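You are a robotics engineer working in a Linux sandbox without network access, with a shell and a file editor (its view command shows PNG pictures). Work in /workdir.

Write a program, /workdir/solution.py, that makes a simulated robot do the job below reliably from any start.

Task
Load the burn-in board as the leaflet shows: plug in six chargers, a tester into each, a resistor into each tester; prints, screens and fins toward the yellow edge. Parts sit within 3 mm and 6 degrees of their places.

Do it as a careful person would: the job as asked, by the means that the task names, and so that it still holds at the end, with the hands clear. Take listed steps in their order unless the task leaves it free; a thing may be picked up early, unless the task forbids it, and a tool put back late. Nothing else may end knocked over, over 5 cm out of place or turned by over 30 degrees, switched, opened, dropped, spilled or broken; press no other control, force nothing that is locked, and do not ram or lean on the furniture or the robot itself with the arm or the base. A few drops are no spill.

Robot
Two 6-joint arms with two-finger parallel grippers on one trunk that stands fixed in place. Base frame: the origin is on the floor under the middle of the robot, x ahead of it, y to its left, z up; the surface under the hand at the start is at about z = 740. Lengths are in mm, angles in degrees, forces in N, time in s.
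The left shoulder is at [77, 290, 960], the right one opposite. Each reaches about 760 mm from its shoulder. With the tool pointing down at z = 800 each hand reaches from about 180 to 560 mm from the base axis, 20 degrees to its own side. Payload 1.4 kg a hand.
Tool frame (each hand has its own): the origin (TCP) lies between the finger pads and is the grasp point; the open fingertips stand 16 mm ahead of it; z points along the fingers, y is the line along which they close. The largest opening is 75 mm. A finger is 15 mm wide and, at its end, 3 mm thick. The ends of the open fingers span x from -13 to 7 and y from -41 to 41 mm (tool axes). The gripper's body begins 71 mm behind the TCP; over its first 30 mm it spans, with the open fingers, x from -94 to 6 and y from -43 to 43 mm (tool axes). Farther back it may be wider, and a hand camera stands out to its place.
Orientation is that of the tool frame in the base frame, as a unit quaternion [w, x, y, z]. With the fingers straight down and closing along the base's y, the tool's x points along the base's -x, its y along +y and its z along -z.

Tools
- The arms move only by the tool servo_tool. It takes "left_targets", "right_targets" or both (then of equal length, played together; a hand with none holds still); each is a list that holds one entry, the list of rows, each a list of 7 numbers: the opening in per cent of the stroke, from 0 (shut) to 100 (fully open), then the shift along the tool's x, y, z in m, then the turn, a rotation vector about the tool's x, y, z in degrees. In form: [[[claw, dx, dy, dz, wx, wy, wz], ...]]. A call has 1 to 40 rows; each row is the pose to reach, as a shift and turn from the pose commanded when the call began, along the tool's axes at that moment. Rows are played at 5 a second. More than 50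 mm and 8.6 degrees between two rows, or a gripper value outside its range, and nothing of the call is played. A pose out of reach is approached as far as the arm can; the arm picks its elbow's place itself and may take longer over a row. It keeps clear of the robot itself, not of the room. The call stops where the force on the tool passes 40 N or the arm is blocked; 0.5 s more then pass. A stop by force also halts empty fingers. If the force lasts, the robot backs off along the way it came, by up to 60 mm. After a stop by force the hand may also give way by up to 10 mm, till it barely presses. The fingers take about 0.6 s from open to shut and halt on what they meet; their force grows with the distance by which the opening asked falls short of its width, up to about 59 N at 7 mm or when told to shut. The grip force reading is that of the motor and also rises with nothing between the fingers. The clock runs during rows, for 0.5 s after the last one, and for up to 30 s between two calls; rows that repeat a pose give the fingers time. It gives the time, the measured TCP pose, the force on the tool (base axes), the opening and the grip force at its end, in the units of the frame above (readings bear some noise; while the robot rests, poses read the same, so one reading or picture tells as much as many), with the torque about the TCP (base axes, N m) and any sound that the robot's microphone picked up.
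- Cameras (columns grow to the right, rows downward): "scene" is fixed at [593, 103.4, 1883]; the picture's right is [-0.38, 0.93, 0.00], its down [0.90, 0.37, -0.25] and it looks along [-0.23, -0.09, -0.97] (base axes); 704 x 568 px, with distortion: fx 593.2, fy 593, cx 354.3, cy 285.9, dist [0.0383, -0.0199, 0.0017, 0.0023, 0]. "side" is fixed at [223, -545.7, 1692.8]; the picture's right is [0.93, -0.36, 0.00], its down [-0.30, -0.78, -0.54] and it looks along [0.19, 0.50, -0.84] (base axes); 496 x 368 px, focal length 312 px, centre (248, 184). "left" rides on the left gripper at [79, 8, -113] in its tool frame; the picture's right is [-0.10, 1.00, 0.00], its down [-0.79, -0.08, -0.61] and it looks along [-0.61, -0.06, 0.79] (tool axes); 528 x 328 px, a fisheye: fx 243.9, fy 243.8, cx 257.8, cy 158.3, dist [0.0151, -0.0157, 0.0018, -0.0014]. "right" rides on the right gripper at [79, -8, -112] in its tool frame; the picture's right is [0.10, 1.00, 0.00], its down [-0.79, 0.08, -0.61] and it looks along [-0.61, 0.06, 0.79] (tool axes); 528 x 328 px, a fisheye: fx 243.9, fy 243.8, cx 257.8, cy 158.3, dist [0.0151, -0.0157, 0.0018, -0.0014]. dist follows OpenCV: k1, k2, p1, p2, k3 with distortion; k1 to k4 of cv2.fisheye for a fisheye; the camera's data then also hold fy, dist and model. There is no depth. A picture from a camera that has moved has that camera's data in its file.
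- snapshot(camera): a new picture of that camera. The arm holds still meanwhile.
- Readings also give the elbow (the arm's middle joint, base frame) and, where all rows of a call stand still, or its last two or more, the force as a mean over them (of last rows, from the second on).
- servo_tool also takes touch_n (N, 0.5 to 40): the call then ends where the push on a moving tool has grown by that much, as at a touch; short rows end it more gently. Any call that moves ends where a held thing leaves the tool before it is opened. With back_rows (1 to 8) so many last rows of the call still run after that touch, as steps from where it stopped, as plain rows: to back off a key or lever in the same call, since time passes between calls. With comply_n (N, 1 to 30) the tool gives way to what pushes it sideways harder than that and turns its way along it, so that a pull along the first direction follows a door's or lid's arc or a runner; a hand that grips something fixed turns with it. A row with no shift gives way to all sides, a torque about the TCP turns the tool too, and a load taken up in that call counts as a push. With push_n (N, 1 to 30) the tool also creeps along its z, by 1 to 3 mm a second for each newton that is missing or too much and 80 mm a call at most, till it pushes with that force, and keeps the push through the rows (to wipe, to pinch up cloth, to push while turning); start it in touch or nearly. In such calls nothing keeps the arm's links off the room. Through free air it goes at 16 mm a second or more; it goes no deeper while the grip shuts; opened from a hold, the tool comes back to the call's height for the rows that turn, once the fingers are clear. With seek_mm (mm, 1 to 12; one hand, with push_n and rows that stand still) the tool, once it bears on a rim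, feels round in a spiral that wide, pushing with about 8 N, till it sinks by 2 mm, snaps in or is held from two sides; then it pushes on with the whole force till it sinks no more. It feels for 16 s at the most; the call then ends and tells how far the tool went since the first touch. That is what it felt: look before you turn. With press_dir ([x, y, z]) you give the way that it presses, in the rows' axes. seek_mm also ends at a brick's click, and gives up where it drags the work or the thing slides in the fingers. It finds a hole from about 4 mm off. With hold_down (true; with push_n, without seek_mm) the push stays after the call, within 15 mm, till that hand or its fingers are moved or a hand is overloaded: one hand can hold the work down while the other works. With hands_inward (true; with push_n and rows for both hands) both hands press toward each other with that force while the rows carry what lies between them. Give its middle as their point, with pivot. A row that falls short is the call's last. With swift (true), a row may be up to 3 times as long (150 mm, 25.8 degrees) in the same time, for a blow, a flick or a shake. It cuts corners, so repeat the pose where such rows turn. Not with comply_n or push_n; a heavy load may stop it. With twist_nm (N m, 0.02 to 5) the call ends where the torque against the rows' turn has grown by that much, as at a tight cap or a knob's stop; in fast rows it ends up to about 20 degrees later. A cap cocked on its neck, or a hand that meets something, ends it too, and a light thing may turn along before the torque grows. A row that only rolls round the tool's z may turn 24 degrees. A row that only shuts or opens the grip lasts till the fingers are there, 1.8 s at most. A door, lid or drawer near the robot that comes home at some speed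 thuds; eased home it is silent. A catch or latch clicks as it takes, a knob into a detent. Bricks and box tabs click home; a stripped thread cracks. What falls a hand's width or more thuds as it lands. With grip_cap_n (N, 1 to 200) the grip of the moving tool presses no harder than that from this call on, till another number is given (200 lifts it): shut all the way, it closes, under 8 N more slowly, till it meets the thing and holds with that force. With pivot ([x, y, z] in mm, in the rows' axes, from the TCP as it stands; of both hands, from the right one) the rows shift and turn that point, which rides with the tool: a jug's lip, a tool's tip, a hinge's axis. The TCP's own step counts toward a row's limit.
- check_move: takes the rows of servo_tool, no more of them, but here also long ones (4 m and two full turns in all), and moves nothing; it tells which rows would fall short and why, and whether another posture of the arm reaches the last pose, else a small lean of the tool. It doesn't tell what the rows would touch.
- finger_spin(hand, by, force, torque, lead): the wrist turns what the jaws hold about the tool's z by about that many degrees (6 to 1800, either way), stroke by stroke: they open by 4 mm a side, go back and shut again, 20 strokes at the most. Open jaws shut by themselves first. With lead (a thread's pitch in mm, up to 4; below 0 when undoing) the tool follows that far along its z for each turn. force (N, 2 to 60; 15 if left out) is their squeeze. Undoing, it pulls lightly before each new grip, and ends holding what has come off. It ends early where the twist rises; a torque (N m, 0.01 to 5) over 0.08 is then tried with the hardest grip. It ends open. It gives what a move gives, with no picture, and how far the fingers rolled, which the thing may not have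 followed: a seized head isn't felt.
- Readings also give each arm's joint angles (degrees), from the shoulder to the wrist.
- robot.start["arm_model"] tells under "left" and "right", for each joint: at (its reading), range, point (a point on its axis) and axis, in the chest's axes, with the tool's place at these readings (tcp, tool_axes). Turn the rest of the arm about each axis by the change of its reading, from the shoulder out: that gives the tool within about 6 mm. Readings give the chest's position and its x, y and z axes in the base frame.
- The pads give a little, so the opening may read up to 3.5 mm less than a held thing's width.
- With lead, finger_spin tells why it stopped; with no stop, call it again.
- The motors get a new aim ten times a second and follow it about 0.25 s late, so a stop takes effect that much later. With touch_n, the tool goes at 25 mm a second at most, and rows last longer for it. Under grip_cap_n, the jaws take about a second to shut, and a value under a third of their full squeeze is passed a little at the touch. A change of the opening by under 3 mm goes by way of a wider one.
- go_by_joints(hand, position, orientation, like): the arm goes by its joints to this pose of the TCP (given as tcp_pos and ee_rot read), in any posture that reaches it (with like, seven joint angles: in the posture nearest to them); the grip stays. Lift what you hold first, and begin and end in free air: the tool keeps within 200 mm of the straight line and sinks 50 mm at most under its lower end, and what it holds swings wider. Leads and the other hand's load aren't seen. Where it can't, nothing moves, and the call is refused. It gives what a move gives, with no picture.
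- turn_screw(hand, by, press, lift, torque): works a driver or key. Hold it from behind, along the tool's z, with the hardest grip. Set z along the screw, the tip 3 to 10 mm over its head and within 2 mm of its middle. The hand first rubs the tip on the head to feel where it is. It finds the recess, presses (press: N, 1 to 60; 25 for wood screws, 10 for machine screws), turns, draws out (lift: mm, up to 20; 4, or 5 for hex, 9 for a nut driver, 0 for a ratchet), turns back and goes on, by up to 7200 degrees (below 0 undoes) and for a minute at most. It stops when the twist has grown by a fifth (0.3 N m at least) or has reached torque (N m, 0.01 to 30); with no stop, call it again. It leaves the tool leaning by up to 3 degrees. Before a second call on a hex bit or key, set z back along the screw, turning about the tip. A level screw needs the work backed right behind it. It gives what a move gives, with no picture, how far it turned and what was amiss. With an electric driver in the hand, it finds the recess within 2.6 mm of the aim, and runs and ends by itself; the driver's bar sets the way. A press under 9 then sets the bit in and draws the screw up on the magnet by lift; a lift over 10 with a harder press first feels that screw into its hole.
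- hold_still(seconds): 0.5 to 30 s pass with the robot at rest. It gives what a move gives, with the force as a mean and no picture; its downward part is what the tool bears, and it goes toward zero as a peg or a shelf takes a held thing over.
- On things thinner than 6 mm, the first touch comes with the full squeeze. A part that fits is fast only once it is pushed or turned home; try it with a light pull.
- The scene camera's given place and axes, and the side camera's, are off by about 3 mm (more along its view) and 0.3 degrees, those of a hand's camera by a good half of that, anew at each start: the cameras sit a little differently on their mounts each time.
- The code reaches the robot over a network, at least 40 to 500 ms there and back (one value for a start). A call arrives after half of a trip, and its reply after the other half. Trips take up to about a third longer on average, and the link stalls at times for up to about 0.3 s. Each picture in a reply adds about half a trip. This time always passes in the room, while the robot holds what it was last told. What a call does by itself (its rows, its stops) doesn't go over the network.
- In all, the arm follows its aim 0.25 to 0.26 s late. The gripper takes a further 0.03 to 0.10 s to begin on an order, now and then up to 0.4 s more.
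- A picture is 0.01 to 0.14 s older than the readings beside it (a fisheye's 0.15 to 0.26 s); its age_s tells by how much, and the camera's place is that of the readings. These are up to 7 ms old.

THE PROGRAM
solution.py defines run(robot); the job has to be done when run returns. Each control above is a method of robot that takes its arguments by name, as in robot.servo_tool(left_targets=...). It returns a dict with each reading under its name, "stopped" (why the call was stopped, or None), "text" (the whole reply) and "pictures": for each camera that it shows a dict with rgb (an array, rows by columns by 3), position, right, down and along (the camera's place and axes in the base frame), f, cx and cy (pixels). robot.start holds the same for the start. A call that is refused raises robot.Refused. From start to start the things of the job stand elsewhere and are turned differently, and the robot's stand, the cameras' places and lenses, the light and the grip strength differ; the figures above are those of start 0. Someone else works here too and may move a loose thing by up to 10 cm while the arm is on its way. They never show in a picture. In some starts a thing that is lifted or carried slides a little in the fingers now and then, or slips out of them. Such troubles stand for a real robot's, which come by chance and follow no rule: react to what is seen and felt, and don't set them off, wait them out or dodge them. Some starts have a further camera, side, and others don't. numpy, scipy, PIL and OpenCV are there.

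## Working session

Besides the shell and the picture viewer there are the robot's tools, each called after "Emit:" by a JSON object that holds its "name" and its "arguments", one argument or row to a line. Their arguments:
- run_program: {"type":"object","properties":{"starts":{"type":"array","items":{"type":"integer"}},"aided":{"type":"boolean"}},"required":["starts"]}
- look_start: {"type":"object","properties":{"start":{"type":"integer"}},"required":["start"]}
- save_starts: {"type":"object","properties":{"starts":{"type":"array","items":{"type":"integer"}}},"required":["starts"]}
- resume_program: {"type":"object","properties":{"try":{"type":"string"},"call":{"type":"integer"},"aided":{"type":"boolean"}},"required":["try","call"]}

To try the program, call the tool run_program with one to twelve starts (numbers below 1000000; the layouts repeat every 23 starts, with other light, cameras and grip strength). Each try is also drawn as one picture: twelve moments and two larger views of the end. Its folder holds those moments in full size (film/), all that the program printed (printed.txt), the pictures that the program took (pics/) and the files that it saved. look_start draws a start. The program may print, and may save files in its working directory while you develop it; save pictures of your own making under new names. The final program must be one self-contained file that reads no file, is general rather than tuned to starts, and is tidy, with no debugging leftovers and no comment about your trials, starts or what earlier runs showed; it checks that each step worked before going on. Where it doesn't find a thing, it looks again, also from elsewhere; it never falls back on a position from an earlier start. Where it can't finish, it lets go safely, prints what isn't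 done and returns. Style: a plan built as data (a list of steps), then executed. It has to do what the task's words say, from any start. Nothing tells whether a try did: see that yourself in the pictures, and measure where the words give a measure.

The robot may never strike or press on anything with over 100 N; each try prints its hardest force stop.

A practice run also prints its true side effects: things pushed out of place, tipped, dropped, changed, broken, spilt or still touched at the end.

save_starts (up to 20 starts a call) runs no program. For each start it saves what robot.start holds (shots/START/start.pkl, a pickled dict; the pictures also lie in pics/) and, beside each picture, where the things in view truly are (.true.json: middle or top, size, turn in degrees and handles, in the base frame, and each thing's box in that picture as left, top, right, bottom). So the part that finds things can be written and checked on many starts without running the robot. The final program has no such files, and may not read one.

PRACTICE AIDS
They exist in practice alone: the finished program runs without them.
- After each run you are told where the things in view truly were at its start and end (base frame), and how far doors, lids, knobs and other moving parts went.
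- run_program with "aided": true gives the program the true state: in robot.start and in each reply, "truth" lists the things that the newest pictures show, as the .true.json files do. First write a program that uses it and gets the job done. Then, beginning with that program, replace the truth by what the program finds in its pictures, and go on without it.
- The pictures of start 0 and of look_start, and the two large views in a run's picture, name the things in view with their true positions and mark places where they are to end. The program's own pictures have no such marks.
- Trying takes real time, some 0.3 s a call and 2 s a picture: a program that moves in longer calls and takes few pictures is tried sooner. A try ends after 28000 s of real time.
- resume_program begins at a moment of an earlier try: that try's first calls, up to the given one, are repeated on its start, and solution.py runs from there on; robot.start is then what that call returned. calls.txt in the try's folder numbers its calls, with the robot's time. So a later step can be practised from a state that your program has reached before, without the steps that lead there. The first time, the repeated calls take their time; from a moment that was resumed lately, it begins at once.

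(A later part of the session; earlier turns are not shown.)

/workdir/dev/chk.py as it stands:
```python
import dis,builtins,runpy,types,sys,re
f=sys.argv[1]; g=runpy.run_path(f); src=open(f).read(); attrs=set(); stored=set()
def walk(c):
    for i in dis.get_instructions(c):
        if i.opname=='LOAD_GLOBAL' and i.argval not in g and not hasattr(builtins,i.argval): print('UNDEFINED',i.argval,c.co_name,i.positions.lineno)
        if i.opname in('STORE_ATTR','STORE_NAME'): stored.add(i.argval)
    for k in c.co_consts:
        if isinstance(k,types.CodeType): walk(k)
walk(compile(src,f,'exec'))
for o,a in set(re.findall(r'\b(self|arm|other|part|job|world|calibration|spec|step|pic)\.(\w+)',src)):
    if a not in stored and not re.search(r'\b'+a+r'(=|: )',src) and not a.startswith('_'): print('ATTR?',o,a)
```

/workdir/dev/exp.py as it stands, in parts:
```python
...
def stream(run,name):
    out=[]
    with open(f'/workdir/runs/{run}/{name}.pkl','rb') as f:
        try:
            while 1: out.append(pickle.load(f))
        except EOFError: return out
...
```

```bash
cd /workdir && cat dev/job.py; cat dev/exp.py dev/full.py dev/mk.sh
```

```text
def grasp(kind, pitch):
    """The tool's pose in a part's frame: pitched forward, the fingers on its two sides."""
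    return pose(KINDS[kind].hold, rot([0, -pitch, 0]) @ DOWN)


def outline(opening):
    """Points on the fingers, the gripper's body and the camera, in the tool's frame."""
    w = opening / 2
    lines = [((2, w + 3, 15), (6, w + 8, -11)), ((6, w + 8, -11), (8, w + 29, -58)), ((8, w + 29, -58), (-60, w + 22, -68)),
             ((2, w, 15), (-62, w, -68)), ((8, w + 29, -68), (10, 0, -68)), ((8, 45, -70), (8, 45, -100)), ((8, 0, -125), (90, 0, -125)),
             ((89, 20, -105), (89, 0, -105)), ((89, 20, -105), (105, 20, -126)), ((-94, 45, -71), (8, 45, -71))]
    points = np.vstack([np.linspace(a, b, 8) for a, b in lines])
    return np.vstack([points, points * [1, -1, 1]])


def clearance(points, items):
    gap = points[:, 2].min() - TABLE_Z
    for shape, T in items:
        outside = abs(apply(inv(T), points) - shape.centre) - shape.half
        gap = min(gap, (np.linalg.norm(outside.clip(0), axis=1) + outside.max(1).clip(None, 0)).min())
    return gap


class Job:
    def __init__(self, robot):
        self.robot, self.world = robot, World()
        self.arms = left, right = [Arm(robot, hand, self.world) for hand in SIDE]
        left.other, right.other = right, left

    def rest(self, arm):
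        return pose([310, 450 * SIDE[arm.hand], 980], rot([0, -15, 0]) @ DOWN)

    def survey(self, names):
        pic = Picture(self.robot.snapshot(camera='scene')['pictures']['scene'])
        for name in names:
            self.world.stations[name], cost = find_on_table(pic, self.world.items(name))
            TRACE('found', name, untwist(self.world.stations[name])[[0, 1, 5]], cost)
            for arm in self.arms:
                arm.calibration.forget(name)

    def prepare(self):
        for arm in self.arms:
            arm.jump(ik(arm.hand, self.rest(arm)))
            arm.find_fingers()
        self.survey(SLOTS)

    def calibrate(self, arm):
        """Look at the nearest tray and along the board, so that the arm's errors are known before it touches anything."""
        kind, slots = ('charger', (0, 2)) if arm.hand == 'left' else ('resistor', (5, 3))
        part = self.world.on(KINDS[kind].tray)[1]
        for station, slot, pitch in ((part.station, 1, 20), (part.station, 1, 42), ('board', slots[0], 28), ('board', slots[1], 44)):
            T = up(35) @ arm.frame(station) @ seat(kind if station != 'board' else 'charger', station, slot)
            pitch = PITCHES[self.strains(arm, part, T, pitch).argmin()]
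            self.travel(arm, self.gate(arm, T @ grasp(kind, pitch), 45))
            arm.look(station)

    def obstacles(self, arm, but=None):
        frames = {name: arm.frame(name) for name in self.world.stations}
        return ([(SHAPES[name], T) for name, T in frames.items()]
                + [(SHAPES[p.kind], frames[p.station] @ p.seat) for p in self.world.parts if p.station and p is not but])

    def awkwardness(self, arm, part, tools):
        """How awkward it is to handle a part with the tool at each of these poses: 0 is easy, over 1 is too much."""
        points, obstacles = outline(part.spec.opening), self.obstacles(arm, part)
        return np.array([max(arm.strain(tool), arm.strain(up(40) @ tool), 1.1 - clearance(apply(tool, points[points[:, 2] < -30]), obstacles) / 15)
                         for tool in tools])

    def strains(self, arm, part, T, liked=30):
        return self.awkwardness(arm, part, [T @ grasp(part.kind, pitch) for pitch in PITCHES]) + ((PITCHES - liked) / 40) ** 2

    def route(self, kind, socket):
        """The easiest next carry toward a socket: straight there, or to a free seat from which the other arm takes over."""
        goal, known, routes = ('board', socket), {}, []

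        def leg(arm, *places):
            for place in places:
                if (arm, place) not in known:
                    known[arm, place] = self.strains(arm, part, arm.frame(place[0]) @ seat(kind, *place))
            costs = np.max([known[arm, place] for place in places], 0)
            return costs.min(), PITCHES[costs.argmin()]

        waiting = [part for part in self.world.parts if part.kind == kind and part.station and not part.home]
        if not waiting:
            raise Trouble(f'no {kind} is left')
        waiting = [part for part in waiting if part.station != part.spec.tray] or waiting
        front = min(part.seat[0, 3] for part in waiting)
        waiting = [part for part in waiting if part.seat[0, 3] == front]
        waiting = [part for part in waiting if kind == 'tester' and part.slot == socket] or waiting
        shelf = KINDS[kind].shelf
        for part in waiting:
            source = part.station, part.slot
            for arm in self.arms:
                routes.append((*leg(arm, source, goal), arm, part, goal))
                if routes[-1][0] > 0.6 and leg(arm, source)[0] < 2.5:
                    for slot in set(range(6)) - {p.slot for p in self.world.on(shelf)}:
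                        cost, pitch = leg(arm, source, (shelf, slot))
                        cost = max(cost, leg(arm.other, (shelf, slot), goal)[0])
                        routes.append((max(cost + 0.1, 0.6 + 0.1 * cost), pitch, arm, part, (shelf, slot)))
        return min(routes, key=lambda route: route[0])

    def gate(self, arm, T, margin=30):
        """The easiest pose at travelling height from which the hand points at what lies under a working pose."""
        tallest = max(TABLE_Z + part.seat[2, 3] + part.spec.height for part in self.world.parts if part.station)
        below = arm.held.spec.hold[2] + arm.held.spec.plug if arm.held else 25
        rise = tallest + below + margin - T[2, 3]
        if rise < 10:
            return up(max(rise, 0)) @ T
        points, obstacles, gates = outline(arm.width), self.obstacles(arm), []
        for lean, swing in product(range(-48, 41, 8), (0, -20, 20)):
            R = rot([0, 0, swing]) @ T[:3, :3] @ rot([0, lean, 0])
            if R[2, 2] < -0.45 and R[2, 0] < -0.1:
                gate = pose(T[:3, 3] - [0, 0, 30] + R[:, 2] * (rise + 30) / R[2, 2], R)
                gap = clearance(np.vstack([apply(way, points) for way in between(T, gate, 25, 90)]), obstacles)
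                gates.append((arm.strain(gate) + max(1 - gap / 15, 0) + max(3.4 - gate[0, 3] / 100, 0) + (lean / 70) ** 2 + (swing / 40) ** 2, gate))
        return min(gates, key=lambda gate: gate[0])[1]

    def travel(self, arm, goal):
        self.park(arm.other)
        self.fly(arm, goal)

    def fly(self, arm, goal):
        if not any(arm.move(self.gate(arm, arm.tool), goal) for _ in range(2)):
            raise Trouble(f'the {arm.hand} arm is held up on its way')

    def park(self, arm):
        if np.linalg.norm((arm.tool - self.rest(arm))[:3, 3]) > 70:
            self.fly(arm, self.rest(arm))

    def approach(self, arm, station, goal, opening=0, limit=np.inf):
        """Come down to a pose over a station, looking on the way that all is where it should be."""
        self.travel(arm, self.gate(arm, goal()))
        arm.opening = opening
        for legs in range(len(between(arm.tool, goal(), 130, 90)), -1, -1):
            if arm.look(station):
                raise Lost(station)
            if arm.strain(goal()) > limit:
                raise Slid(f'the {arm.held.kind} has slid in the fingers')
            if legs:
                arm.move(arm.tool @ twist(untwist(inv(arm.tool) @ goal()) / legs))

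    def pick(self, arm, part, pitch):
        station = part.station

        def goal():
            return arm.frame(station) @ part.pose @ grasp(part.kind, pitch)

        def miss():
            return untwist(inv(arm.frame(station) @ part.pose @ pose(part.spec.hold)) @ arm.tool @ inv(grasp(part.kind, pitch)) @ pose(part.spec.hold))

        self.approach(arm, station, lambda: up(42) @ goal(), part.spec.opening)
        TRACE('at', arm, 'above', miss())
        if np.linalg.norm(miss()[:2]) > 7 or abs(miss()[3:]).max() > 3:
            arm.move(up(42) @ goal())
            arm.look(station)
        arm.nudge(np.zeros(3), goal()[:3, 3], [0, 0, 1], 3.5)
        arm.reach(goal(), step=12)
        if part in arm.look(station) or np.linalg.norm(miss()[:3]) > 9:
            raise Lost(station)
        TRACE('at', arm, 'down', miss())
        arm.nudge(np.zeros(3), goal()[:3, 3], [0, 0, 1], 1.2)
        arm.fingers(0)
        if not -5 < arm.width - part.spec.width < 2:
            raise Lost(station)
        arm.look(station)
        TRACE('at', arm, 'shut', miss())
        arm.grip = arm.load = inv(arm.tool) @ arm.frame(station) @ part.pose
        arm.held, part.station = part, None
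        arm.reach(up(part.spec.plug + 25) @ arm.tool)

    def plug(self, arm, station, slot, home, limit):
        part = arm.held
        tip, middle = np.array([0, 0, -part.spec.plug]), np.array([0, 0, 17])

        def goal():
            below = [p for p in self.world.on(station) if p.slot == slot]
            return arm.frame(station) @ (below[-1].pose @ up(below[-1].spec.height) if below else seat(part.kind, station, slot))

        def hover(gap):
            way = arm.levers(apply(arm.load, tip))[:, 1]
            return pose(way * gap / way[2]) @ goal() @ up(part.spec.plug) @ inv(arm.load)

        def miss():
            return untwist(inv(goal()) @ arm.tool @ arm.load @ pose(tip))

        self.approach(arm, station, lambda: up(20) @ hover(4), limit=limit)
        arm.snapped = False
        for aim in (0, 0, 0.8, -0.8, 0, 1.5, -1.5, 0):
            for _ in range(5):
                off = miss()
                if not 1.2 < off[2] < 8.5 or np.linalg.norm(off[:2]) > 8 or abs(off[3:]).max() > 2.5:
                    if off[2] < 14:
                        arm.reach(up(18 - off[2]) @ arm.tool)
                        arm.move(up(16) @ hover(4))
                    arm.reach(hover(4), step=5)
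                    TRACE('at', arm, 'near', miss())
                way = arm.levers(apply(arm.load, tip))[:, 1]
                target = apply(goal(), [aim, 0, 0])
                arm.nudge(apply(arm.load, tip), target, way, 0.45)
                arm.look(station)
                gap = apply(arm.tool @ arm.load, tip) - apply(goal(), [aim, 0, 0])
                TRACE('at', arm, 'hover', np.r_[(gap - way * gap[2] / way[2])[:2], miss()[2:]])
                if np.linalg.norm(gap - way * gap[2] / way[2]) < 0.7 and abs(miss()[3:]).max() < 3:
                    break
            arm.land(max(gap[2], 0) + 2)
            arm.look(station)
            TRACE('at', arm, 'landed', miss())
            if miss()[2] < -4.5 or miss()[2] < -1.5 and np.linalg.norm(miss()[:2]) < 2:
                for force in part.spec.forces if home else (8,):
                    if arm.snapped or force > 21 and miss()[2] > -3:
                        break
                    arm.press(force)
                    TRACE('at', arm, f'press {force}', miss())
                arm.relax()
                arm.look(station)
                TRACE('at', arm, 'seated', miss() - np.r_[tip, 0, 0, 0])
                if arm.snapped or miss()[2] < (0.8 - part.spec.plug if home else -3.5):
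                    break
            TRACE('AGAIN')
            arm.reach(up(18 - miss()[2]) @ arm.tool)
        else:
            raise Trouble(f'the {part.kind} does not enter')
        nominal = arm.frame(station) @ seat(part.kind, station, slot)
        TRACE('lean', apply(inv(nominal) @ arm.tool @ arm.load, middle) - middle)
        if home:
            arm.nudge(apply(arm.load, middle), apply(nominal, middle), [0, 0, 1], 1.8, 2)
        proud = (inv(nominal) @ arm.tool @ arm.load)[2, 3]
        arm.fingers(part.spec.opening - 2)
        part.stand(station, slot)
        arm.held, part.home = None, home
        arm.reach(up(42) @ arm.tool, step=12)
        if arm.snapped:
            arm.look(station)
        else:
            part.play[2], part.spread = proud, PLAY + [0, 0, 10, 0, 0, 0]
            arm.look(station)
            if part.play[2] > 1.5:
                part.seat = part.seat @ up(part.play[2])
            part.play[2], part.spread = 0, PLAY
        TRACE('play', part.play, part.seat[2, 3].round(1), 'snapped' if arm.snapped else 'NO SNAP' * home)

    def find_again(self, arm, station):
        TRACE('LOST', station)
        if not arm.held and arm.opening == 0:
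            arm.fingers(min(arm.width + 14, 75))
        arm.reach(up(45) @ arm.tool, step=12)
        self.park(arm)
        self.survey([name for name in SLOTS if name != 'board'])

    def easiest_seat(self, arm):
        """The free seat where the held part, as it lies in the fingers, is set down most easily."""
        part, seats = arm.held, []
        for station in {part.spec.tray, part.spec.shelf}:
            for slot in set(range(6)) - {p.slot for p in self.world.on(station)}:
                tool = arm.frame(station) @ seat(part.kind, station, slot) @ inv(arm.load)
                seats.append((self.awkwardness(arm, part, [tool])[0] + 0.2 * (station != part.spec.shelf), station, slot))
        return min(seats)[1:]

    def load(self, kind, socket):
        if len([p for p in self.world.on('board') if p.slot == socket and p.home]) != list(KINDS).index(kind):
            raise Trouble(f'nothing to plug the {kind} into')
        arm = self.arms[0]
        for attempt in range(8):
            try:
                if not arm.held:
                    cost, pitch, arm, part, place = self.route(kind, socket)
                    TRACE('route', round(cost, 2), pitch, arm.hand, part.station, part.slot, place)
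                    self.pick(arm, part, pitch)
                self.plug(arm, *place, place == ('board', socket), max(1, cost + 0.3))
            except Lost as lost:
                self.find_again(arm, *lost.args)
            except Slid:
                place, cost = self.easiest_seat(arm), np.inf
                TRACE('SLID', place)
            except Dropped:
                TRACE('dropped', self, arm)
                arm.held = None
            if part.home:
                return
        raise Trouble('too many attempts')


PLAN = ([('charger', socket) for socket in (5, 4, 3, 2, 1, 0)] + [('tester', socket) for socket in range(6)]
        + [('resistor', socket) for socket in range(6)])
PITCHES = np.arange(18, 64, 3)

import copy, time
np.set_printoptions(suppress=True,linewidth=220,precision=2)
class Stream:
    def __init__(s,name): s.name=name
    def append(s,x):
        with open(s.name,'ab') as f: pickle.dump(x,f)
def stream(run,name):
    out=[]
    with open(f'/workdir/runs/{run}/{name}.pkl','rb') as f:
        try:
            while 1: out.append(pickle.load(f))
        except EOFError: return out
LOG=Stream('log.pkl'); LOOKS=Stream('looks.pkl'); QUIET=[0]
class Spy:
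    def __init__(s, robot): s.r=robot; s.start=robot.start; s.Refused=robot.Refused; s.n=0
    def __getattr__(s, name):
        def f(**kw):
            r=getattr(s.r,name)(**kw); s.n+=1
            LOG.append((s.n,name,kw,{k:v for k,v in r.items() if k!='pictures'})); return r
        return f
def freeze(a):
    d={k:v for k,v in a.__dict__.items() if k not in('robot','world','calibration','held','other')}
    d['reply']={k:v for k,v in a.reply.items() if k!='pictures'}
    return copy.deepcopy(dict(d=d,cal=a.calibration.__dict__,held=a.world.parts.index(a.held) if a.held else None,stations=a.world.stations,
        parts=[{k:v for k,v in p.__dict__.items() if k!='spec'} for p in a.world.parts]))
def thaw(s,robot=None,world=None):
    a=Arm.__new__(Arm); s=copy.deepcopy(s); a.__dict__.update(s['d']); a.robot=robot
    a.calibration=Calibration(a.hand); a.calibration.__dict__.update(s['cal'])
    a.__dict__.setdefault('reading',read_pose(a.reply,a.hand))
    a.world=world or World(); a.world.stations=s['stations']
    for p,d in zip(a.world.parts,s['parts']): p.__dict__.update(d)
    a.held=None if s['held'] is None else a.world.parts[s['held']]
    return a
def TRACE(what,*a):
    if what=='look':
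        arm,pic,station,tool,fit,widen,share=a
        LOOKS.append(dict(n=arm.robot.n,state=freeze(arm),pic=dict(pic.data,rgb=cv2.imencode('.png',np.asarray(pic.data['rgb'],np.uint8))[1]),station=station,tool=tool,x=fit and fit['x'],share=share))
        if not QUIET[0] or share<.6: print(f'  #{arm.robot.n} look',arm.hand[0],station,'w',widen,'share %.2f'%share,fit and untwist(inv(inv(arm.frame(station))@arm.tool)@tool@twist(fit['x'][:6])).round(1),fit and (fit['good']/np.maximum(fit['count'],1)).round(1))
    elif what=='load':
        if not QUIET[0]: print('    load %.2f'%globals()['share'](a[0]),a[0] and a[0]['x'].round(1))
    elif what=='pulse': print('    pulse',a[0].hand[0],*a[1:])
    elif what=='at': print(f'#{a[0].robot.n}',a[1],np.round(a[2],1),'F',a[0].force,'w',a[0].width,a[0].reply.get('heard',''))
    elif what=='step': checkpoint('s%d'%a[0].robot.n,a[0].arms,job={k:v for k,v in a[0].__dict__.items() if k not in('robot','arms','world')}); print('STEP',*a[1:])
    elif what=='heard':
        if hasattr(a[0].robot,'n') and a[0].reply.get('heard') and 'snap' not in str(a[0].reply['heard']): print(f'#{a[0].robot.n} HEARD',a[0].reply['heard'])
    elif what=='dropped':
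        job,arm=a; print('DROPPED',arm.hand,arm.held.kind,arm.tool[:3,3]); checkpoint('d%d'%arm.robot.n,job.arms,job=dict(todo=job.todo)); arm.picture(); job.park(arm); job.robot.snapshot(camera='scene')
    else: print(what,*a)
def checkpoint(name,arms,**extra):
    pickle.dump(dict(arms=[freeze(a) for a in arms],extra=extra),open(name+'.ck','wb')); print('CHECKPOINT',name,'call',arms[0].robot.n)
def restore(path,robot):
    d=pickle.load(open('/workdir/runs/'+path+'.ck','rb')); w=World(); arms=[thaw(s,robot,w) for s in d['arms']]
    job=Job.__new__(Job); job.robot,job.world,job.arms=robot,w,arms; arms[0].other,arms[1].other=arms[::-1]
    job.__dict__.update(d['extra'].get('job',{}))
    return job
def run(robot):
    main(Spy(robot))
def down(x,y,z,yaw=0,pitch=0): return pose([x,y,z], rot([0,0,yaw])@rot([0,-pitch,0])@DOWN)
def work(job,steps):
    t0=time.time()
    for k,s in enumerate(steps):
        job.todo=steps[k:]; TRACE('step',job,s,round(time.time()-t0),round(time.process_time()))
        try: job.load(*s)
        except Trouble as t:
            print('TROUBLE',s,repr(t))
            if any(a.held for a in job.arms): raise
    for a in job.arms: job.park(a)
    print('ALL DONE',round(time.time()-t0),' '*2500)
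def picture(l):
    d=l['pic']; return Picture(d if np.ndim(d['rgb'])==3 else dict(d,rgb=cv2.imdecode(d['rgb'],1)))
def main(robot):
    job=Job(robot); job.prepare()
    for a in job.arms[::-1]: job.calibrate(a)
    work(job,PLAN)
cd /workdir; cat dev/base.py dev/kin.py dev/vis.py dev/geo.py dev/arm.py dev/job.py dev/exp.py dev/$1.py > solution.py; python3 dev/chk.py solution.py
```

```bash
cd /workdir && ls runs | tail -30; ls runs/017_start8 runs/017_start8/pics | head -60; cat dev/an.sh dev/st.sh dev/lib.py dev/v.py; cat tmp/lay_all.txt | head -40
```

```text
013_start2
014_start0
014_start2
015_start0
015_start1
015_start2
016_start10
016_start11
016_start12
016_start2
016_start20
016_start3
016_start4
016_start5
016_start6
016_start7
016_start8
016_start9
017_start13
017_start14
017_start15
017_start16
017_start17
017_start18
017_start19
017_start21
017_start22
017_start4
017_start8
017_start9
runs/017_start8:
calls.txt
d185.ck
film
film.png
log.pkl
looks.pkl
pics
printed.txt
s172.ck
s225.ck
s257.ck
s26.ck
s295.ck
s325.ck
s364.ck
s400.ck
s437.ck
s473.ck
s563.ck
s598.ck
s637.ck
s680.ck
s99.ck
solution.py

runs/017_start8/pics:
000_left.json
000_left.png
000_right.json
000_right.png
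000_scene.json
000_scene.png
000_side.json
000_side.png
002_left.json
002_left.png
003_left.json
003_left.png
004_left.json
004_left.png
006_right.json
006_right.png
007_right.json
007_right.png
008_right.json
008_right.png
009_scene.json
009_scene.png
012_right.json
012_right.png
014_right.json
014_right.png
017_right.json
017_right.png
019_right.json
019_right.png
023_left.json
023_left.png
026_left.json
for d in /workdir/runs/$1_start*; do echo "== $(basename $d)"; awk '/^STEP/{s=$2 $3} /^ *#[0-9]+/{n=$1} /STOP|SLID|REFUSED|LOST|AGAIN|DROPPED|TROUBLE|NO SNAP|HEARD|surprise|ALL DONE|Error|not done/{t=$0; sub(/stopped in row/,"",t); sub(/; the commanded.*/,"",t); sub(/ *$/,"",t); printf "%s%s %s | ", (s!=ls?"\n  " s " ":""), n, substr(t,1,70); ls=s}' $d/printed.txt | cut -c1-${2:-420}; echo; done
# usage: st.sh run kind socket [lines]
awk -v k="$2" -v s="$3" '/^STEP/{on=(index($2,k) && $3==s")")} on' /workdir/runs/$1/printed.txt | grep -vE "^ +(load|pulse|#)|^CHECK|^slid" | sed 's/stopped in row//; s/; the commanded.*//; s/  */ /g' | cut -c1-110 | head -${4:-40}
import os
_d=os.path.dirname(__file__)
for _f in ['base.py','kin.py','vis.py','geo.py','arm.py','job.py','exp.py']: exec(open(os.path.join(_d,_f)).read())
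np.set_printoptions(suppress=True,linewidth=220,precision=2)
def down(x,y,z,yaw=0,pitch=0): return pose([x,y,z], rot([0,0,yaw])@rot([0,-pitch,0])@DOWN)
def draw(pic,r,z=3,crop=None):
    im=cv2.resize((255*(pic.rgb[...,::-1]/255.)**.7).astype(np.uint8),None,fx=z,fy=z,interpolation=cv2.INTER_CUBIC)
    if r is not None:
        for u,m,w in zip(pic.project(r['P']),r['miss'],r['worth']):
            cv2.circle(im,tuple((16*((u+.5)*z-.5)).round().astype(int)),12+2*z,(0,255,0) if w>0 and abs(m)<.4 else (0,255,255) if w>0 and abs(m)<.8 else (0,0,255),-1,cv2.LINE_AA,4)
    if crop: im=im[crop[1]*z:crop[3]*z,crop[0]*z:crop[2]*z]
    return im[::-1,::-1].copy()
def sheet(ims,n,name='tmp/a.png'):
    ims=list(ims)
    while len(ims)%n: ims.append(ims[0]*0)
    cv2.imwrite(name,np.vstack([np.hstack(ims[i:i+n]) for i in range(0,len(ims),n)]))
# usage: v.py run n1 n2 ... [z=3] [c=x0,y0,x1,y1] [cols=3] [raw=1]
from lib import *
import sys,glob
o=dict(a.split('=') for a in sys.argv[2:] if '=' in a); ns=[int(a) for a in sys.argv[2:] if '=' not in a]
LK=stream(sys.argv[1],'looks'); ims=[]
for n in ns:
    l=[l for l in LK if l['n']<=n][-1]; a=thaw(l['state']); pic=picture(l)
    r=None if 'raw' in o else a.fit(pic,l['station'],l['tool'])
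    if r and a.held:
        f=a.fit_load(pic,a.scene(l['station'],l['tool']@twist(r['x'][:6])),a.grip,CREEP,(1.5,1.5))
        if f: r={k:np.concatenate([r[k],f[k]]) for k in('P','miss','worth')}
    im=draw(pic,r,int(o.get('z',3)),eval(o.get('c','190,40,340,210'))); cv2.putText(im,str(l['n']),(5,20),0,.7,(255,255,255),2); ims.append(im)
sheet(ims,int(o.get('cols',3)))
0 bo 592, -28, -1 c0.30      ch 488, 352,-15 c0.27 e1   te 504, -76, -2 c0.34 e2   re 456,-336, 13 c0.34 e2   [ 
1 bo 600, -32,  0 c0.36      ch 440, 324, 39 c0.32 e9   te 476,-104, -8 c0.32 e11  re 476,-388,-29 c0.32 e11  [-
2 bo 592, -32,  0 c0.32      ch 500, 248,-15 c0.27 e3   te 488,-104,  2 c0.40 e4   re 672,-396, 24 c0.34 e4   [-
3 bo 596, -40,  0 c0.37      ch 464, 296,  1 c0.29 e13  te 484, -56,  8 c0.42 e13  re 660,-384,-16 c0.31 e18  [ 
4 bo 592, -80,  0 c0.28      ch 600, 304,-37 c0.20 e3   te 464, -36, -6 c0.35 e4   re 428,-372, -5 c0.37 e4   [ 
5 bo 592, -40,  0 c0.25      ch 480, 260,-11 c0.22 e10  te 464, -76, -9 c0.35 e7   re 592,-392, 32 c0.32 e13  [-
6 bo 588, -36,  0 c0.29      ch 588, 344, 29 c0.23 e8   te 480, -72,  9 c0.35 e9   re 412,-324, -8 c0.40 e10  [-
7 bo 588, -36,  0 c0.27      ch 588, 332, -7 c0.28 e8   te 496,   4,  6 c0.35 e6   re 432,-292, 33 c0.33 e6   [-
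8 bo 588, -24,  0 c0.29      ch 596, 384,-23 c0.27 e7   te 484,  48,  5 c0.32 e6   re 456,-368,  4 c0.33 e7   [-
9 bo 588, -36,  0 c0.26      ch 440, 308,-27 c0.25 e7   te 500, -72,  2 c0.35 e6   re 452,-344,  8 c0.35 e11  [ 
10 bo 588, -28,  0 c0.31      ch 584, 380,-23 c0.24 e3   te 456,   0, -1 c0.38 e6   re 552,-376,  8 c0.32 e3   [
11 bo 584,  20,  0 c0.30      ch 436, 316,-18 c0.23 e5   te 464,   4,  3 c0.35 e4   re 504,-264, 35 c0.32 e2   [
12 bo 592, -32,  0 c0.30      ch 644, 344,  3 c0.22 e6   te 484,  44,-10 c0.29 e5   re 480,-352,-25 c0.31 e6   [
13 bo 584, -28,  0 c0.26      ch 532, 336,  6 c0.25 e5   te 496, -16,  0 c0.34 e6   re 576,-400,-24 c0.31 e7   [
14 bo 592, -36,  0 c0.28      ch 576, 376, 14 c0.22 e6   te 480, -48, -4 c0.36 e6   re 544,-408,-24 c0.34 e5   [
15 bo 592, -24,  0 c0.30      ch 488, 312,  4 c0.23 e8   te 480,  80,  6 c0.40 e7   re 480,-348,  5 c0.30 e5   [
16 bo 592, -40,  0 c0.29      ch 456, 312, 28 c0.24 e8   te 500,  -8, -2 c0.40 e7   re 416,-392, 22 c0.31 e17  [
17 bo 596, -36,  0 c0.34      ch 540, 304,  9 c0.24 e10  te 492, -64, -8 c0.39 e12  re 460,-396,-35 c0.32 e12  [
18 bo 592, -28,  1 c0.32      ch 556, 308, 17 c0.26 e2   te 516, -84,  0 c0.35 e3   re 508,-348,-14 c0.35 e6   [
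19 bo 596, -40,  0 c0.31      ch 460, 280,-35 c0.31 e11  te 492,-100, 10 c0.39 e9   re 512,-364, 17 c0.35 e13  [
20 bo 644,  16,  0 c0.30      ch 508, 348, 37 c0.24 e4   te 512,  20,-21 c0.31 e5   re 540,-296,  0 c0.32 e6   [
21 bo 580, -32,  0 c0.37      ch 428, 352, 14 c0.27 e9   te 464, -20, -3 c0.37 e8   re 556,-400, 32 c0.35 e6   [
22 bo 592, -28,  0 c0.29      ch 404, 304,-36 c0.39 e8   te 472, -48, -3 c0.37 e3   re 612,-360,-35 c0.34 e1   [
```

View /workdir/start0/pics/000_scene.png

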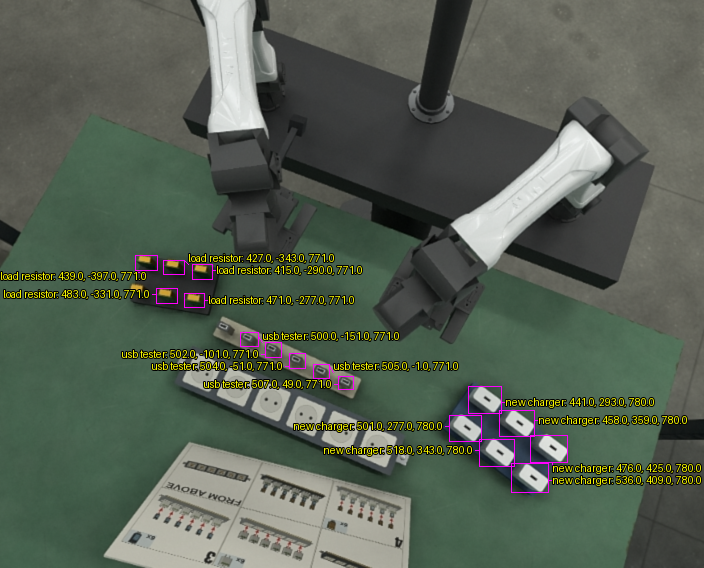

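```bash
cd /workdir && ls runs/017_start8/pics | grep -E "scene|18[0-9]" | grep png; ls runs/017_start15/pics | grep scene | grep png; ls runs/017_start15/*.ck; grep -n -B12 -A3 DROPPED runs/017_start8/printed.txt | cut -c1-170; grep -n -B12 -A3 DROPPED runs/017_start15/printed.txt | cut -c1-170
```

```text
000_scene.png
009_scene.png
185_right.png
221_scene.png
000_scene.png
007_scene.png
260_scene.png
runs/017_start15/d220.ck
runs/017_start15/s102.ck
runs/017_start15/s168.ck
runs/017_start15/s209.ck
runs/017_start15/s24.ck
runs/017_start15/s337.ck
runs/017_start15/s374.ck
runs/017_start15/s404.ck
runs/017_start15/s446.ck
runs/017_start15/s495.ck
runs/017_start15/s531.ck
runs/017_start15/s566.ck
runs/017_start15/s632.ck
runs/017_start15/s672.ck
runs/017_start15/s719.ck
runs/017_start15/s761.ck
196-  #175 look l chargers w 0 share 0.94 [-1.9  0.  -1.2 -0.2  0.1 -0.1] [1.  1.  0.9 0.9 0.8]
197-  #177 look l chargers w 0 share 0.91 [ 1.  -1.2 -0.2  0.2  0.1 -0. ] [1.  1.  0.9 0.9 0.7]
198-#177 above [-0.8 -1.6 43.   0.3  0.6 -0.7] F [-8.6 -0.9  2.5] w 59.4 
199-short -5.8
200-short -0.5
201-  #180 look l chargers w 0 share 0.89 [-0.3  0.2 -0.3 -0.   0.1 -0. ] [0.9 0.9 0.8 0.9 0. ]
202-#180 down [-0.4 -0.8  0.6 -0.4  0.   0.1] F [1.3 0.7 4.6] w 59.4 
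203-  #182 look l chargers w 0 share 0.91 [-0.1  0.2 -0.3 -0.1  0.  -0. ] [0.9 0.9 0.8 0.9 0. ]
204-#182 shut [-0.7 -0.2  0.5 -0.5 -0.2 -0.1] F [ 0.5 -0.2  0.2] w 45.5 
205-short 8.2
206-short 0.8
207-STOP stopped in row 8 (left hand): the held thing left the tool; the commanded pose is now the measured one
208:DROPPED left charger [414.09 381.38 914.49]
209-CHECKPOINT d185 call 185
210-route 0.42 54 left chargers 3 ('board', 3)
211-  #192 look l chargers w 0 share 0.97 [ 0.4  0.7  0.6  0.   0.2 -0.1] [1.  1.  1.  0.9]
245-route 0.21 45 left chargers 3 ('board', 2)
246-  #211 look l chargers w 0 share 0.97 [-1.1  1.1  1.1 -0.1  0.2 -0.1] [0.9 1.  1.  1. ]
247-  #213 look l chargers w 0 share 0.95 [ 0.6 -0.8  0.5  0.2  0.1  0.1] [1.  1.  1.  0.9]
248-#213 above [ 0.4 -0.3 39.6  0.4  0.  -0.3] F [-7.7 -0.2  2.3] w 59.4 
249-short -4.9
250-short -0.4
251-  #216 look l chargers w 0 share 0.89 [ 0.2  1.   0.4 -0.4 -0.1 -0. ] [1.  0.9 0.9 0.8]
252-#216 down [-2.1 -0.5 -0.5  0.3  0.3 -0.1] F [-0.2 -1.   3.6] w 59.4 
253-    pulse l [-0.6  0. ] [-3.4  0. ] [-0.7   0.18]
254-  #219 look l chargers w 0 share 0.88 [-0.5 -0.6 -0.3  0.1 -0.1 -0.1] [1.  0.9 0.9 0.8]
255-#219 shut [ 0.7  0.   1.4  0.4 -0.7 -0.4] F [-0.6 -0.3 -0.7] w 45.6 
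256-STOP stopped in row 7 (left hand): the held thing left the tool; the commanded pose is now the measured one
257:DROPPED left charger [524.82 379.54 844.96]
258-CHECKPOINT d220 call 220
259-route 0.21 45 left chargers 4 ('board', 2)
260-  #226 look l chargers w 0 share 0.90 [-0.5  0.3  0.5  0.3  0.3  0.2] [0.5 1.  1. ]
```

```bash
cd /workdir && cat dev/sl.py; python3 dev/sl.py 017 2>&1 | cut -c1-200 | head -50; grep -l DROPPED runs/*/printed.txt; grep -h "left the\|slipp" runs/01[0-6]*/printed.txt | head
```

```text
from lib import *
import sys,glob
for d in sorted(glob.glob(f'runs/{sys.argv[1]}_start*')):
    run=d[5:]; K=stream(run,'looks'); last=None; out=[]; drift=[]; seen=set()
    for l in K:
        if l['n'] in seen: continue
        seen.add(l['n']); s=l['state']; d=s['d']; h=d['hand']
        if s['held'] is not None:
            if last and last[0]==s['held']:
                v=untwist(d['load']@inv(last[1]))
                if abs(v[:3]).max()>1.5 or abs(v[3:]).max()>2.5: out.append(f"#{last[2]} {'ctr'[s['held']//6]} {v.round(1)}")
            last=(s['held'],d['load'],l['n'])
        else: last=None
        drift.append((l['n'],h,(inv(read_pose(d['reply'],h))@cam_pose(l['pic']))[:3,3]))
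    big=[(n,round(float(np.linalg.norm(p-np.median([q for _,g,q in drift if g==h],0))),1)) for n,h,p in drift]
    print(run,*out)
017_start13 #255 c [ 1.   0.1  1.1 -0.5 -2.5  0.1]
017_start14 #39 c [ 2.2 -0.1  2.9  0.  -1.1  0. ] #652 r [  3.9   0.1   1.5   1.6 -10.8   2.2]
017_start15 #242 c [ 2.5 -0.1 -0.5  0.1 -5.8  0.1] #244 c [-1.1  0.1  2.5 -0.1  0.  -0. ]
017_start16
017_start17 #115 c [ 3.5  0.   0.7  0.7 -3.5  0.2]
017_start18 #133 c [ 3.3  0.1 -1.8  1.1 -5.2  0.7] #135 c [-1.8 -0.1  3.9 -0.7  3.  -0.3] #256 c [ 0.7 -0.1  0.4 -0.4 -4.8  0.3] #335 t [ 8.2  0.   8.3 -0.4 -4.4 -0.7]
017_start19 #235 c [ 2.4 -0.   0.7  0.3 -3.2  0. ]
017_start21 #246 c [-2.5 -0.  -2.7 -0.  -0.4 -0.1]
017_start22
017_start4
017_start8
017_start9
runs/017_start15/printed.txt
runs/017_start8/printed.txt
STOP stopped in row 5 (left hand): the held thing left the tool; the commanded pose is now the measured one
```

```bash
cd /workdir && grep -l "left the tool" runs/*/printed.txt; python3 - <<'E'
import cv2,numpy as np
a=cv2.imread('runs/017_start8/pics/221_scene.png'); b=cv2.imread('runs/017_start15/pics/260_scene.png')
cv2.imwrite('tmp/a.png',np.hstack([a,b]))
E
```

```text
runs/016_start10/printed.txt
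runs/017_start15/printed.txt
runs/017_start8/printed.txt
```

View /workdir/tmp/a.png

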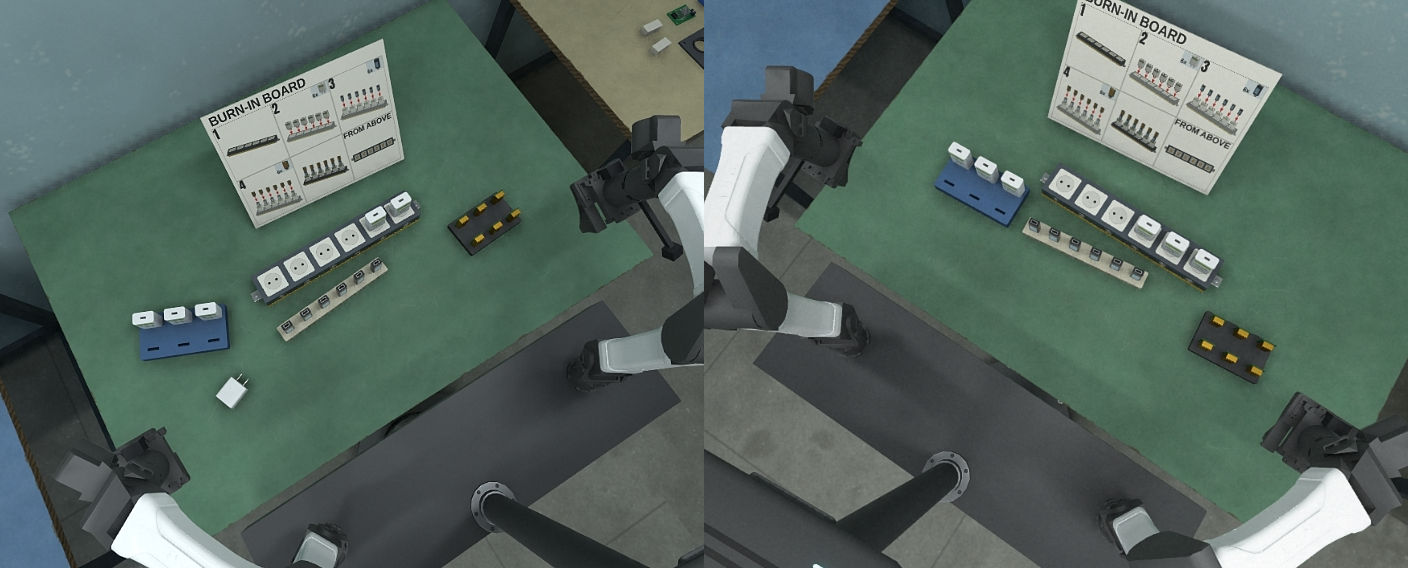

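```bash
cd /workdir && grep -n -B14 -A6 "left the tool" runs/016_start10/printed.txt | cut -c1-170; python3 - <<'E'
import sys; sys.path.insert(0,'dev')
from lib import *
for run in ['016_start10','017_start8','017_start15']:
    L=stream(run,'log')
    for i,(n,name,kw,r) in enumerate(L):
        if r.get('stopped') and 'left the tool' in r['stopped']:
            for m in L[i-5:i+2]: print(run,m[0],m[1],m[3].get('time'),m[3].get('left_tcp_pos'),m[3].get('left_grip_width'),m[3].get('left_grasp_force'),m[3].get('right_grip_width'),m[3].get('heard'))
E
```

```text
351-#318 landed [ 0.6 -0.  -6.4  0.4  0.8  0.1] F [0.8 0.4 5.5] w 45.4 
352-#319 press 14 [ -0.6   0.2 -14.5   0.4   1.2   0.1] F [-1.1  0.9 11. ] w 45.4 
353-#320 press 21 [ -1.9   0.4 -16.3   0.5   1.4   0. ] F [-1.5  1.  21.7] w 45.4 
354-#321 press 25 [ -4.9   1.3 -19.4   0.6   1.9  -0.1] F [-1.1  0.5 23.9] w 45.4 
355-STOP stopped in row 5 (left hand): the arm was blocked; the commanded pose is now the measured one
356-#322 press 28 [ -0.1  -0.4 -21.    0.4   0.5   0. ] F [-2.6  1.1  3. ] w 45.4 snap
357-  #324 look l board w 0 share 0.92 [-0.6 -0.2 -0.8 -0.  -0.   0. ] [0.9 0.  0.  0.9 0.9 0.9]
358-    load 0.85 [ 0.2 -0.  -0.1  0.   0.7  0. ]
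359-#324 seated [-0.3  0.1  0.   0.5  1.2  0.1] F [-1.4  0.   3.9] w 45.4 
360-  #327 look l board w 0 share 0.94 [ 0.3 -0.7 -0.3  0.   0.   0.1] [1.  0.  0.9 1.  1.  0.9 1. ]
361-play [-0.14 -0.09  0.31  0.28 -0.41 -0.16] snapped
362-CHECKPOINT s327 call 327
363-STEP ('tester', 0) 611 29
364-route 0.01 33 left testers 0 ('board', 0)
365:STOP stopped in row 5 (left hand): the held thing left the tool; the commanded pose is now the measured one
366-  #330 look l testers w 0 share 0.90 [-0.1 -0.  -0.9 -0.3 -0.2 -0.4] [0.8 0.  1.  0.9 0.  0.  0. ]
367-  #332 look l testers w 0 share 0.88 [-3.  -2.3  1.5  0.4 -0.1  0.1] [1.  1.  1.  0.9 0.8 0.7 0.8]
368-#332 above [ 1.2 -0.1 33.4  0.6  1.  -0.1] F [ 8.5 -2.2 -2.8] w 41.4 
369-  #334 look l testers w 0 share 0.85 [ 0.4 -0.   0.4 -0.1  0.2  0.1] [1.  0.9 0.9 0.8 0.8 0.8 0.9]
370-#334 down [ 0.6 -0.  -0.6  0.3  0.4 -0.4] F [ 0.4 -1.   3.6] w 41.4 
371-  #336 look l testers w 0 share 0.84 [ 0.5 -0.1 -0.1  0.   0.2 -0. ] [1.  0.9 0.9 0.8 0.8 0.7 1. ]
016_start10 323 servo_tool 545.7 [587.1, 143.1, 815.5] 45.4 51.8 57.4 None
016_start10 324 snapshot None None None None None None
016_start10 325 servo_tool 548.4 [587.0, 143.2, 815.4] 57.4 0.1 57.4 None
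016_start10 326 servo_tool 550.4 [582.2, 145.7, 843.7] 57.4 0.2 57.4 None
016_start10 327 snapshot None None None None None None
016_start10 328 servo_tool 553.2 [519.4, 135.1, 877.8] 44.2 0.0 57.4 None
016_start10 329 go_by_joints 554.4 [519.7, 135.6, 877.6] 41.4 0.0 57.4 None
017_start8 180 snapshot None None None None None None
017_start8 181 servo_tool 294.8 [538.4, 329.1, 799.0] 45.5 54.1 56.5 None
017_start8 182 snapshot None None None None None None
017_start8 183 servo_tool 297.6 [534.6, 328.4, 836.3] 45.5 54.0 56.5 None
017_start8 184 servo_tool 298.7 [536.1, 328.4, 843.7] 45.5 54.3 56.5 None
017_start8 185 servo_tool 301.1 [413.9, 375.9, 911.4] 0.0 36.1 56.5 None
017_start8 186 snapshot None None None None None None
017_start15 215 servo_tool 361.3 [511.7, 372.9, 789.6] 59.4 0.1 57.5 None
017_start15 216 snapshot None None None None None None
017_start15 217 servo_tool 363.3 [515.0, 373.5, 791.7] 59.4 0.1 57.5 None
017_start15 218 servo_tool 364.9 [515.0, 373.8, 791.7] 45.6 56.4 57.5 None
017_start15 219 snapshot None None None None None None
017_start15 220 servo_tool 368.2 [516.3, 373.9, 833.0] 0.0 43.3 57.5 None
017_start15 221 snapshot None None None None None None
```

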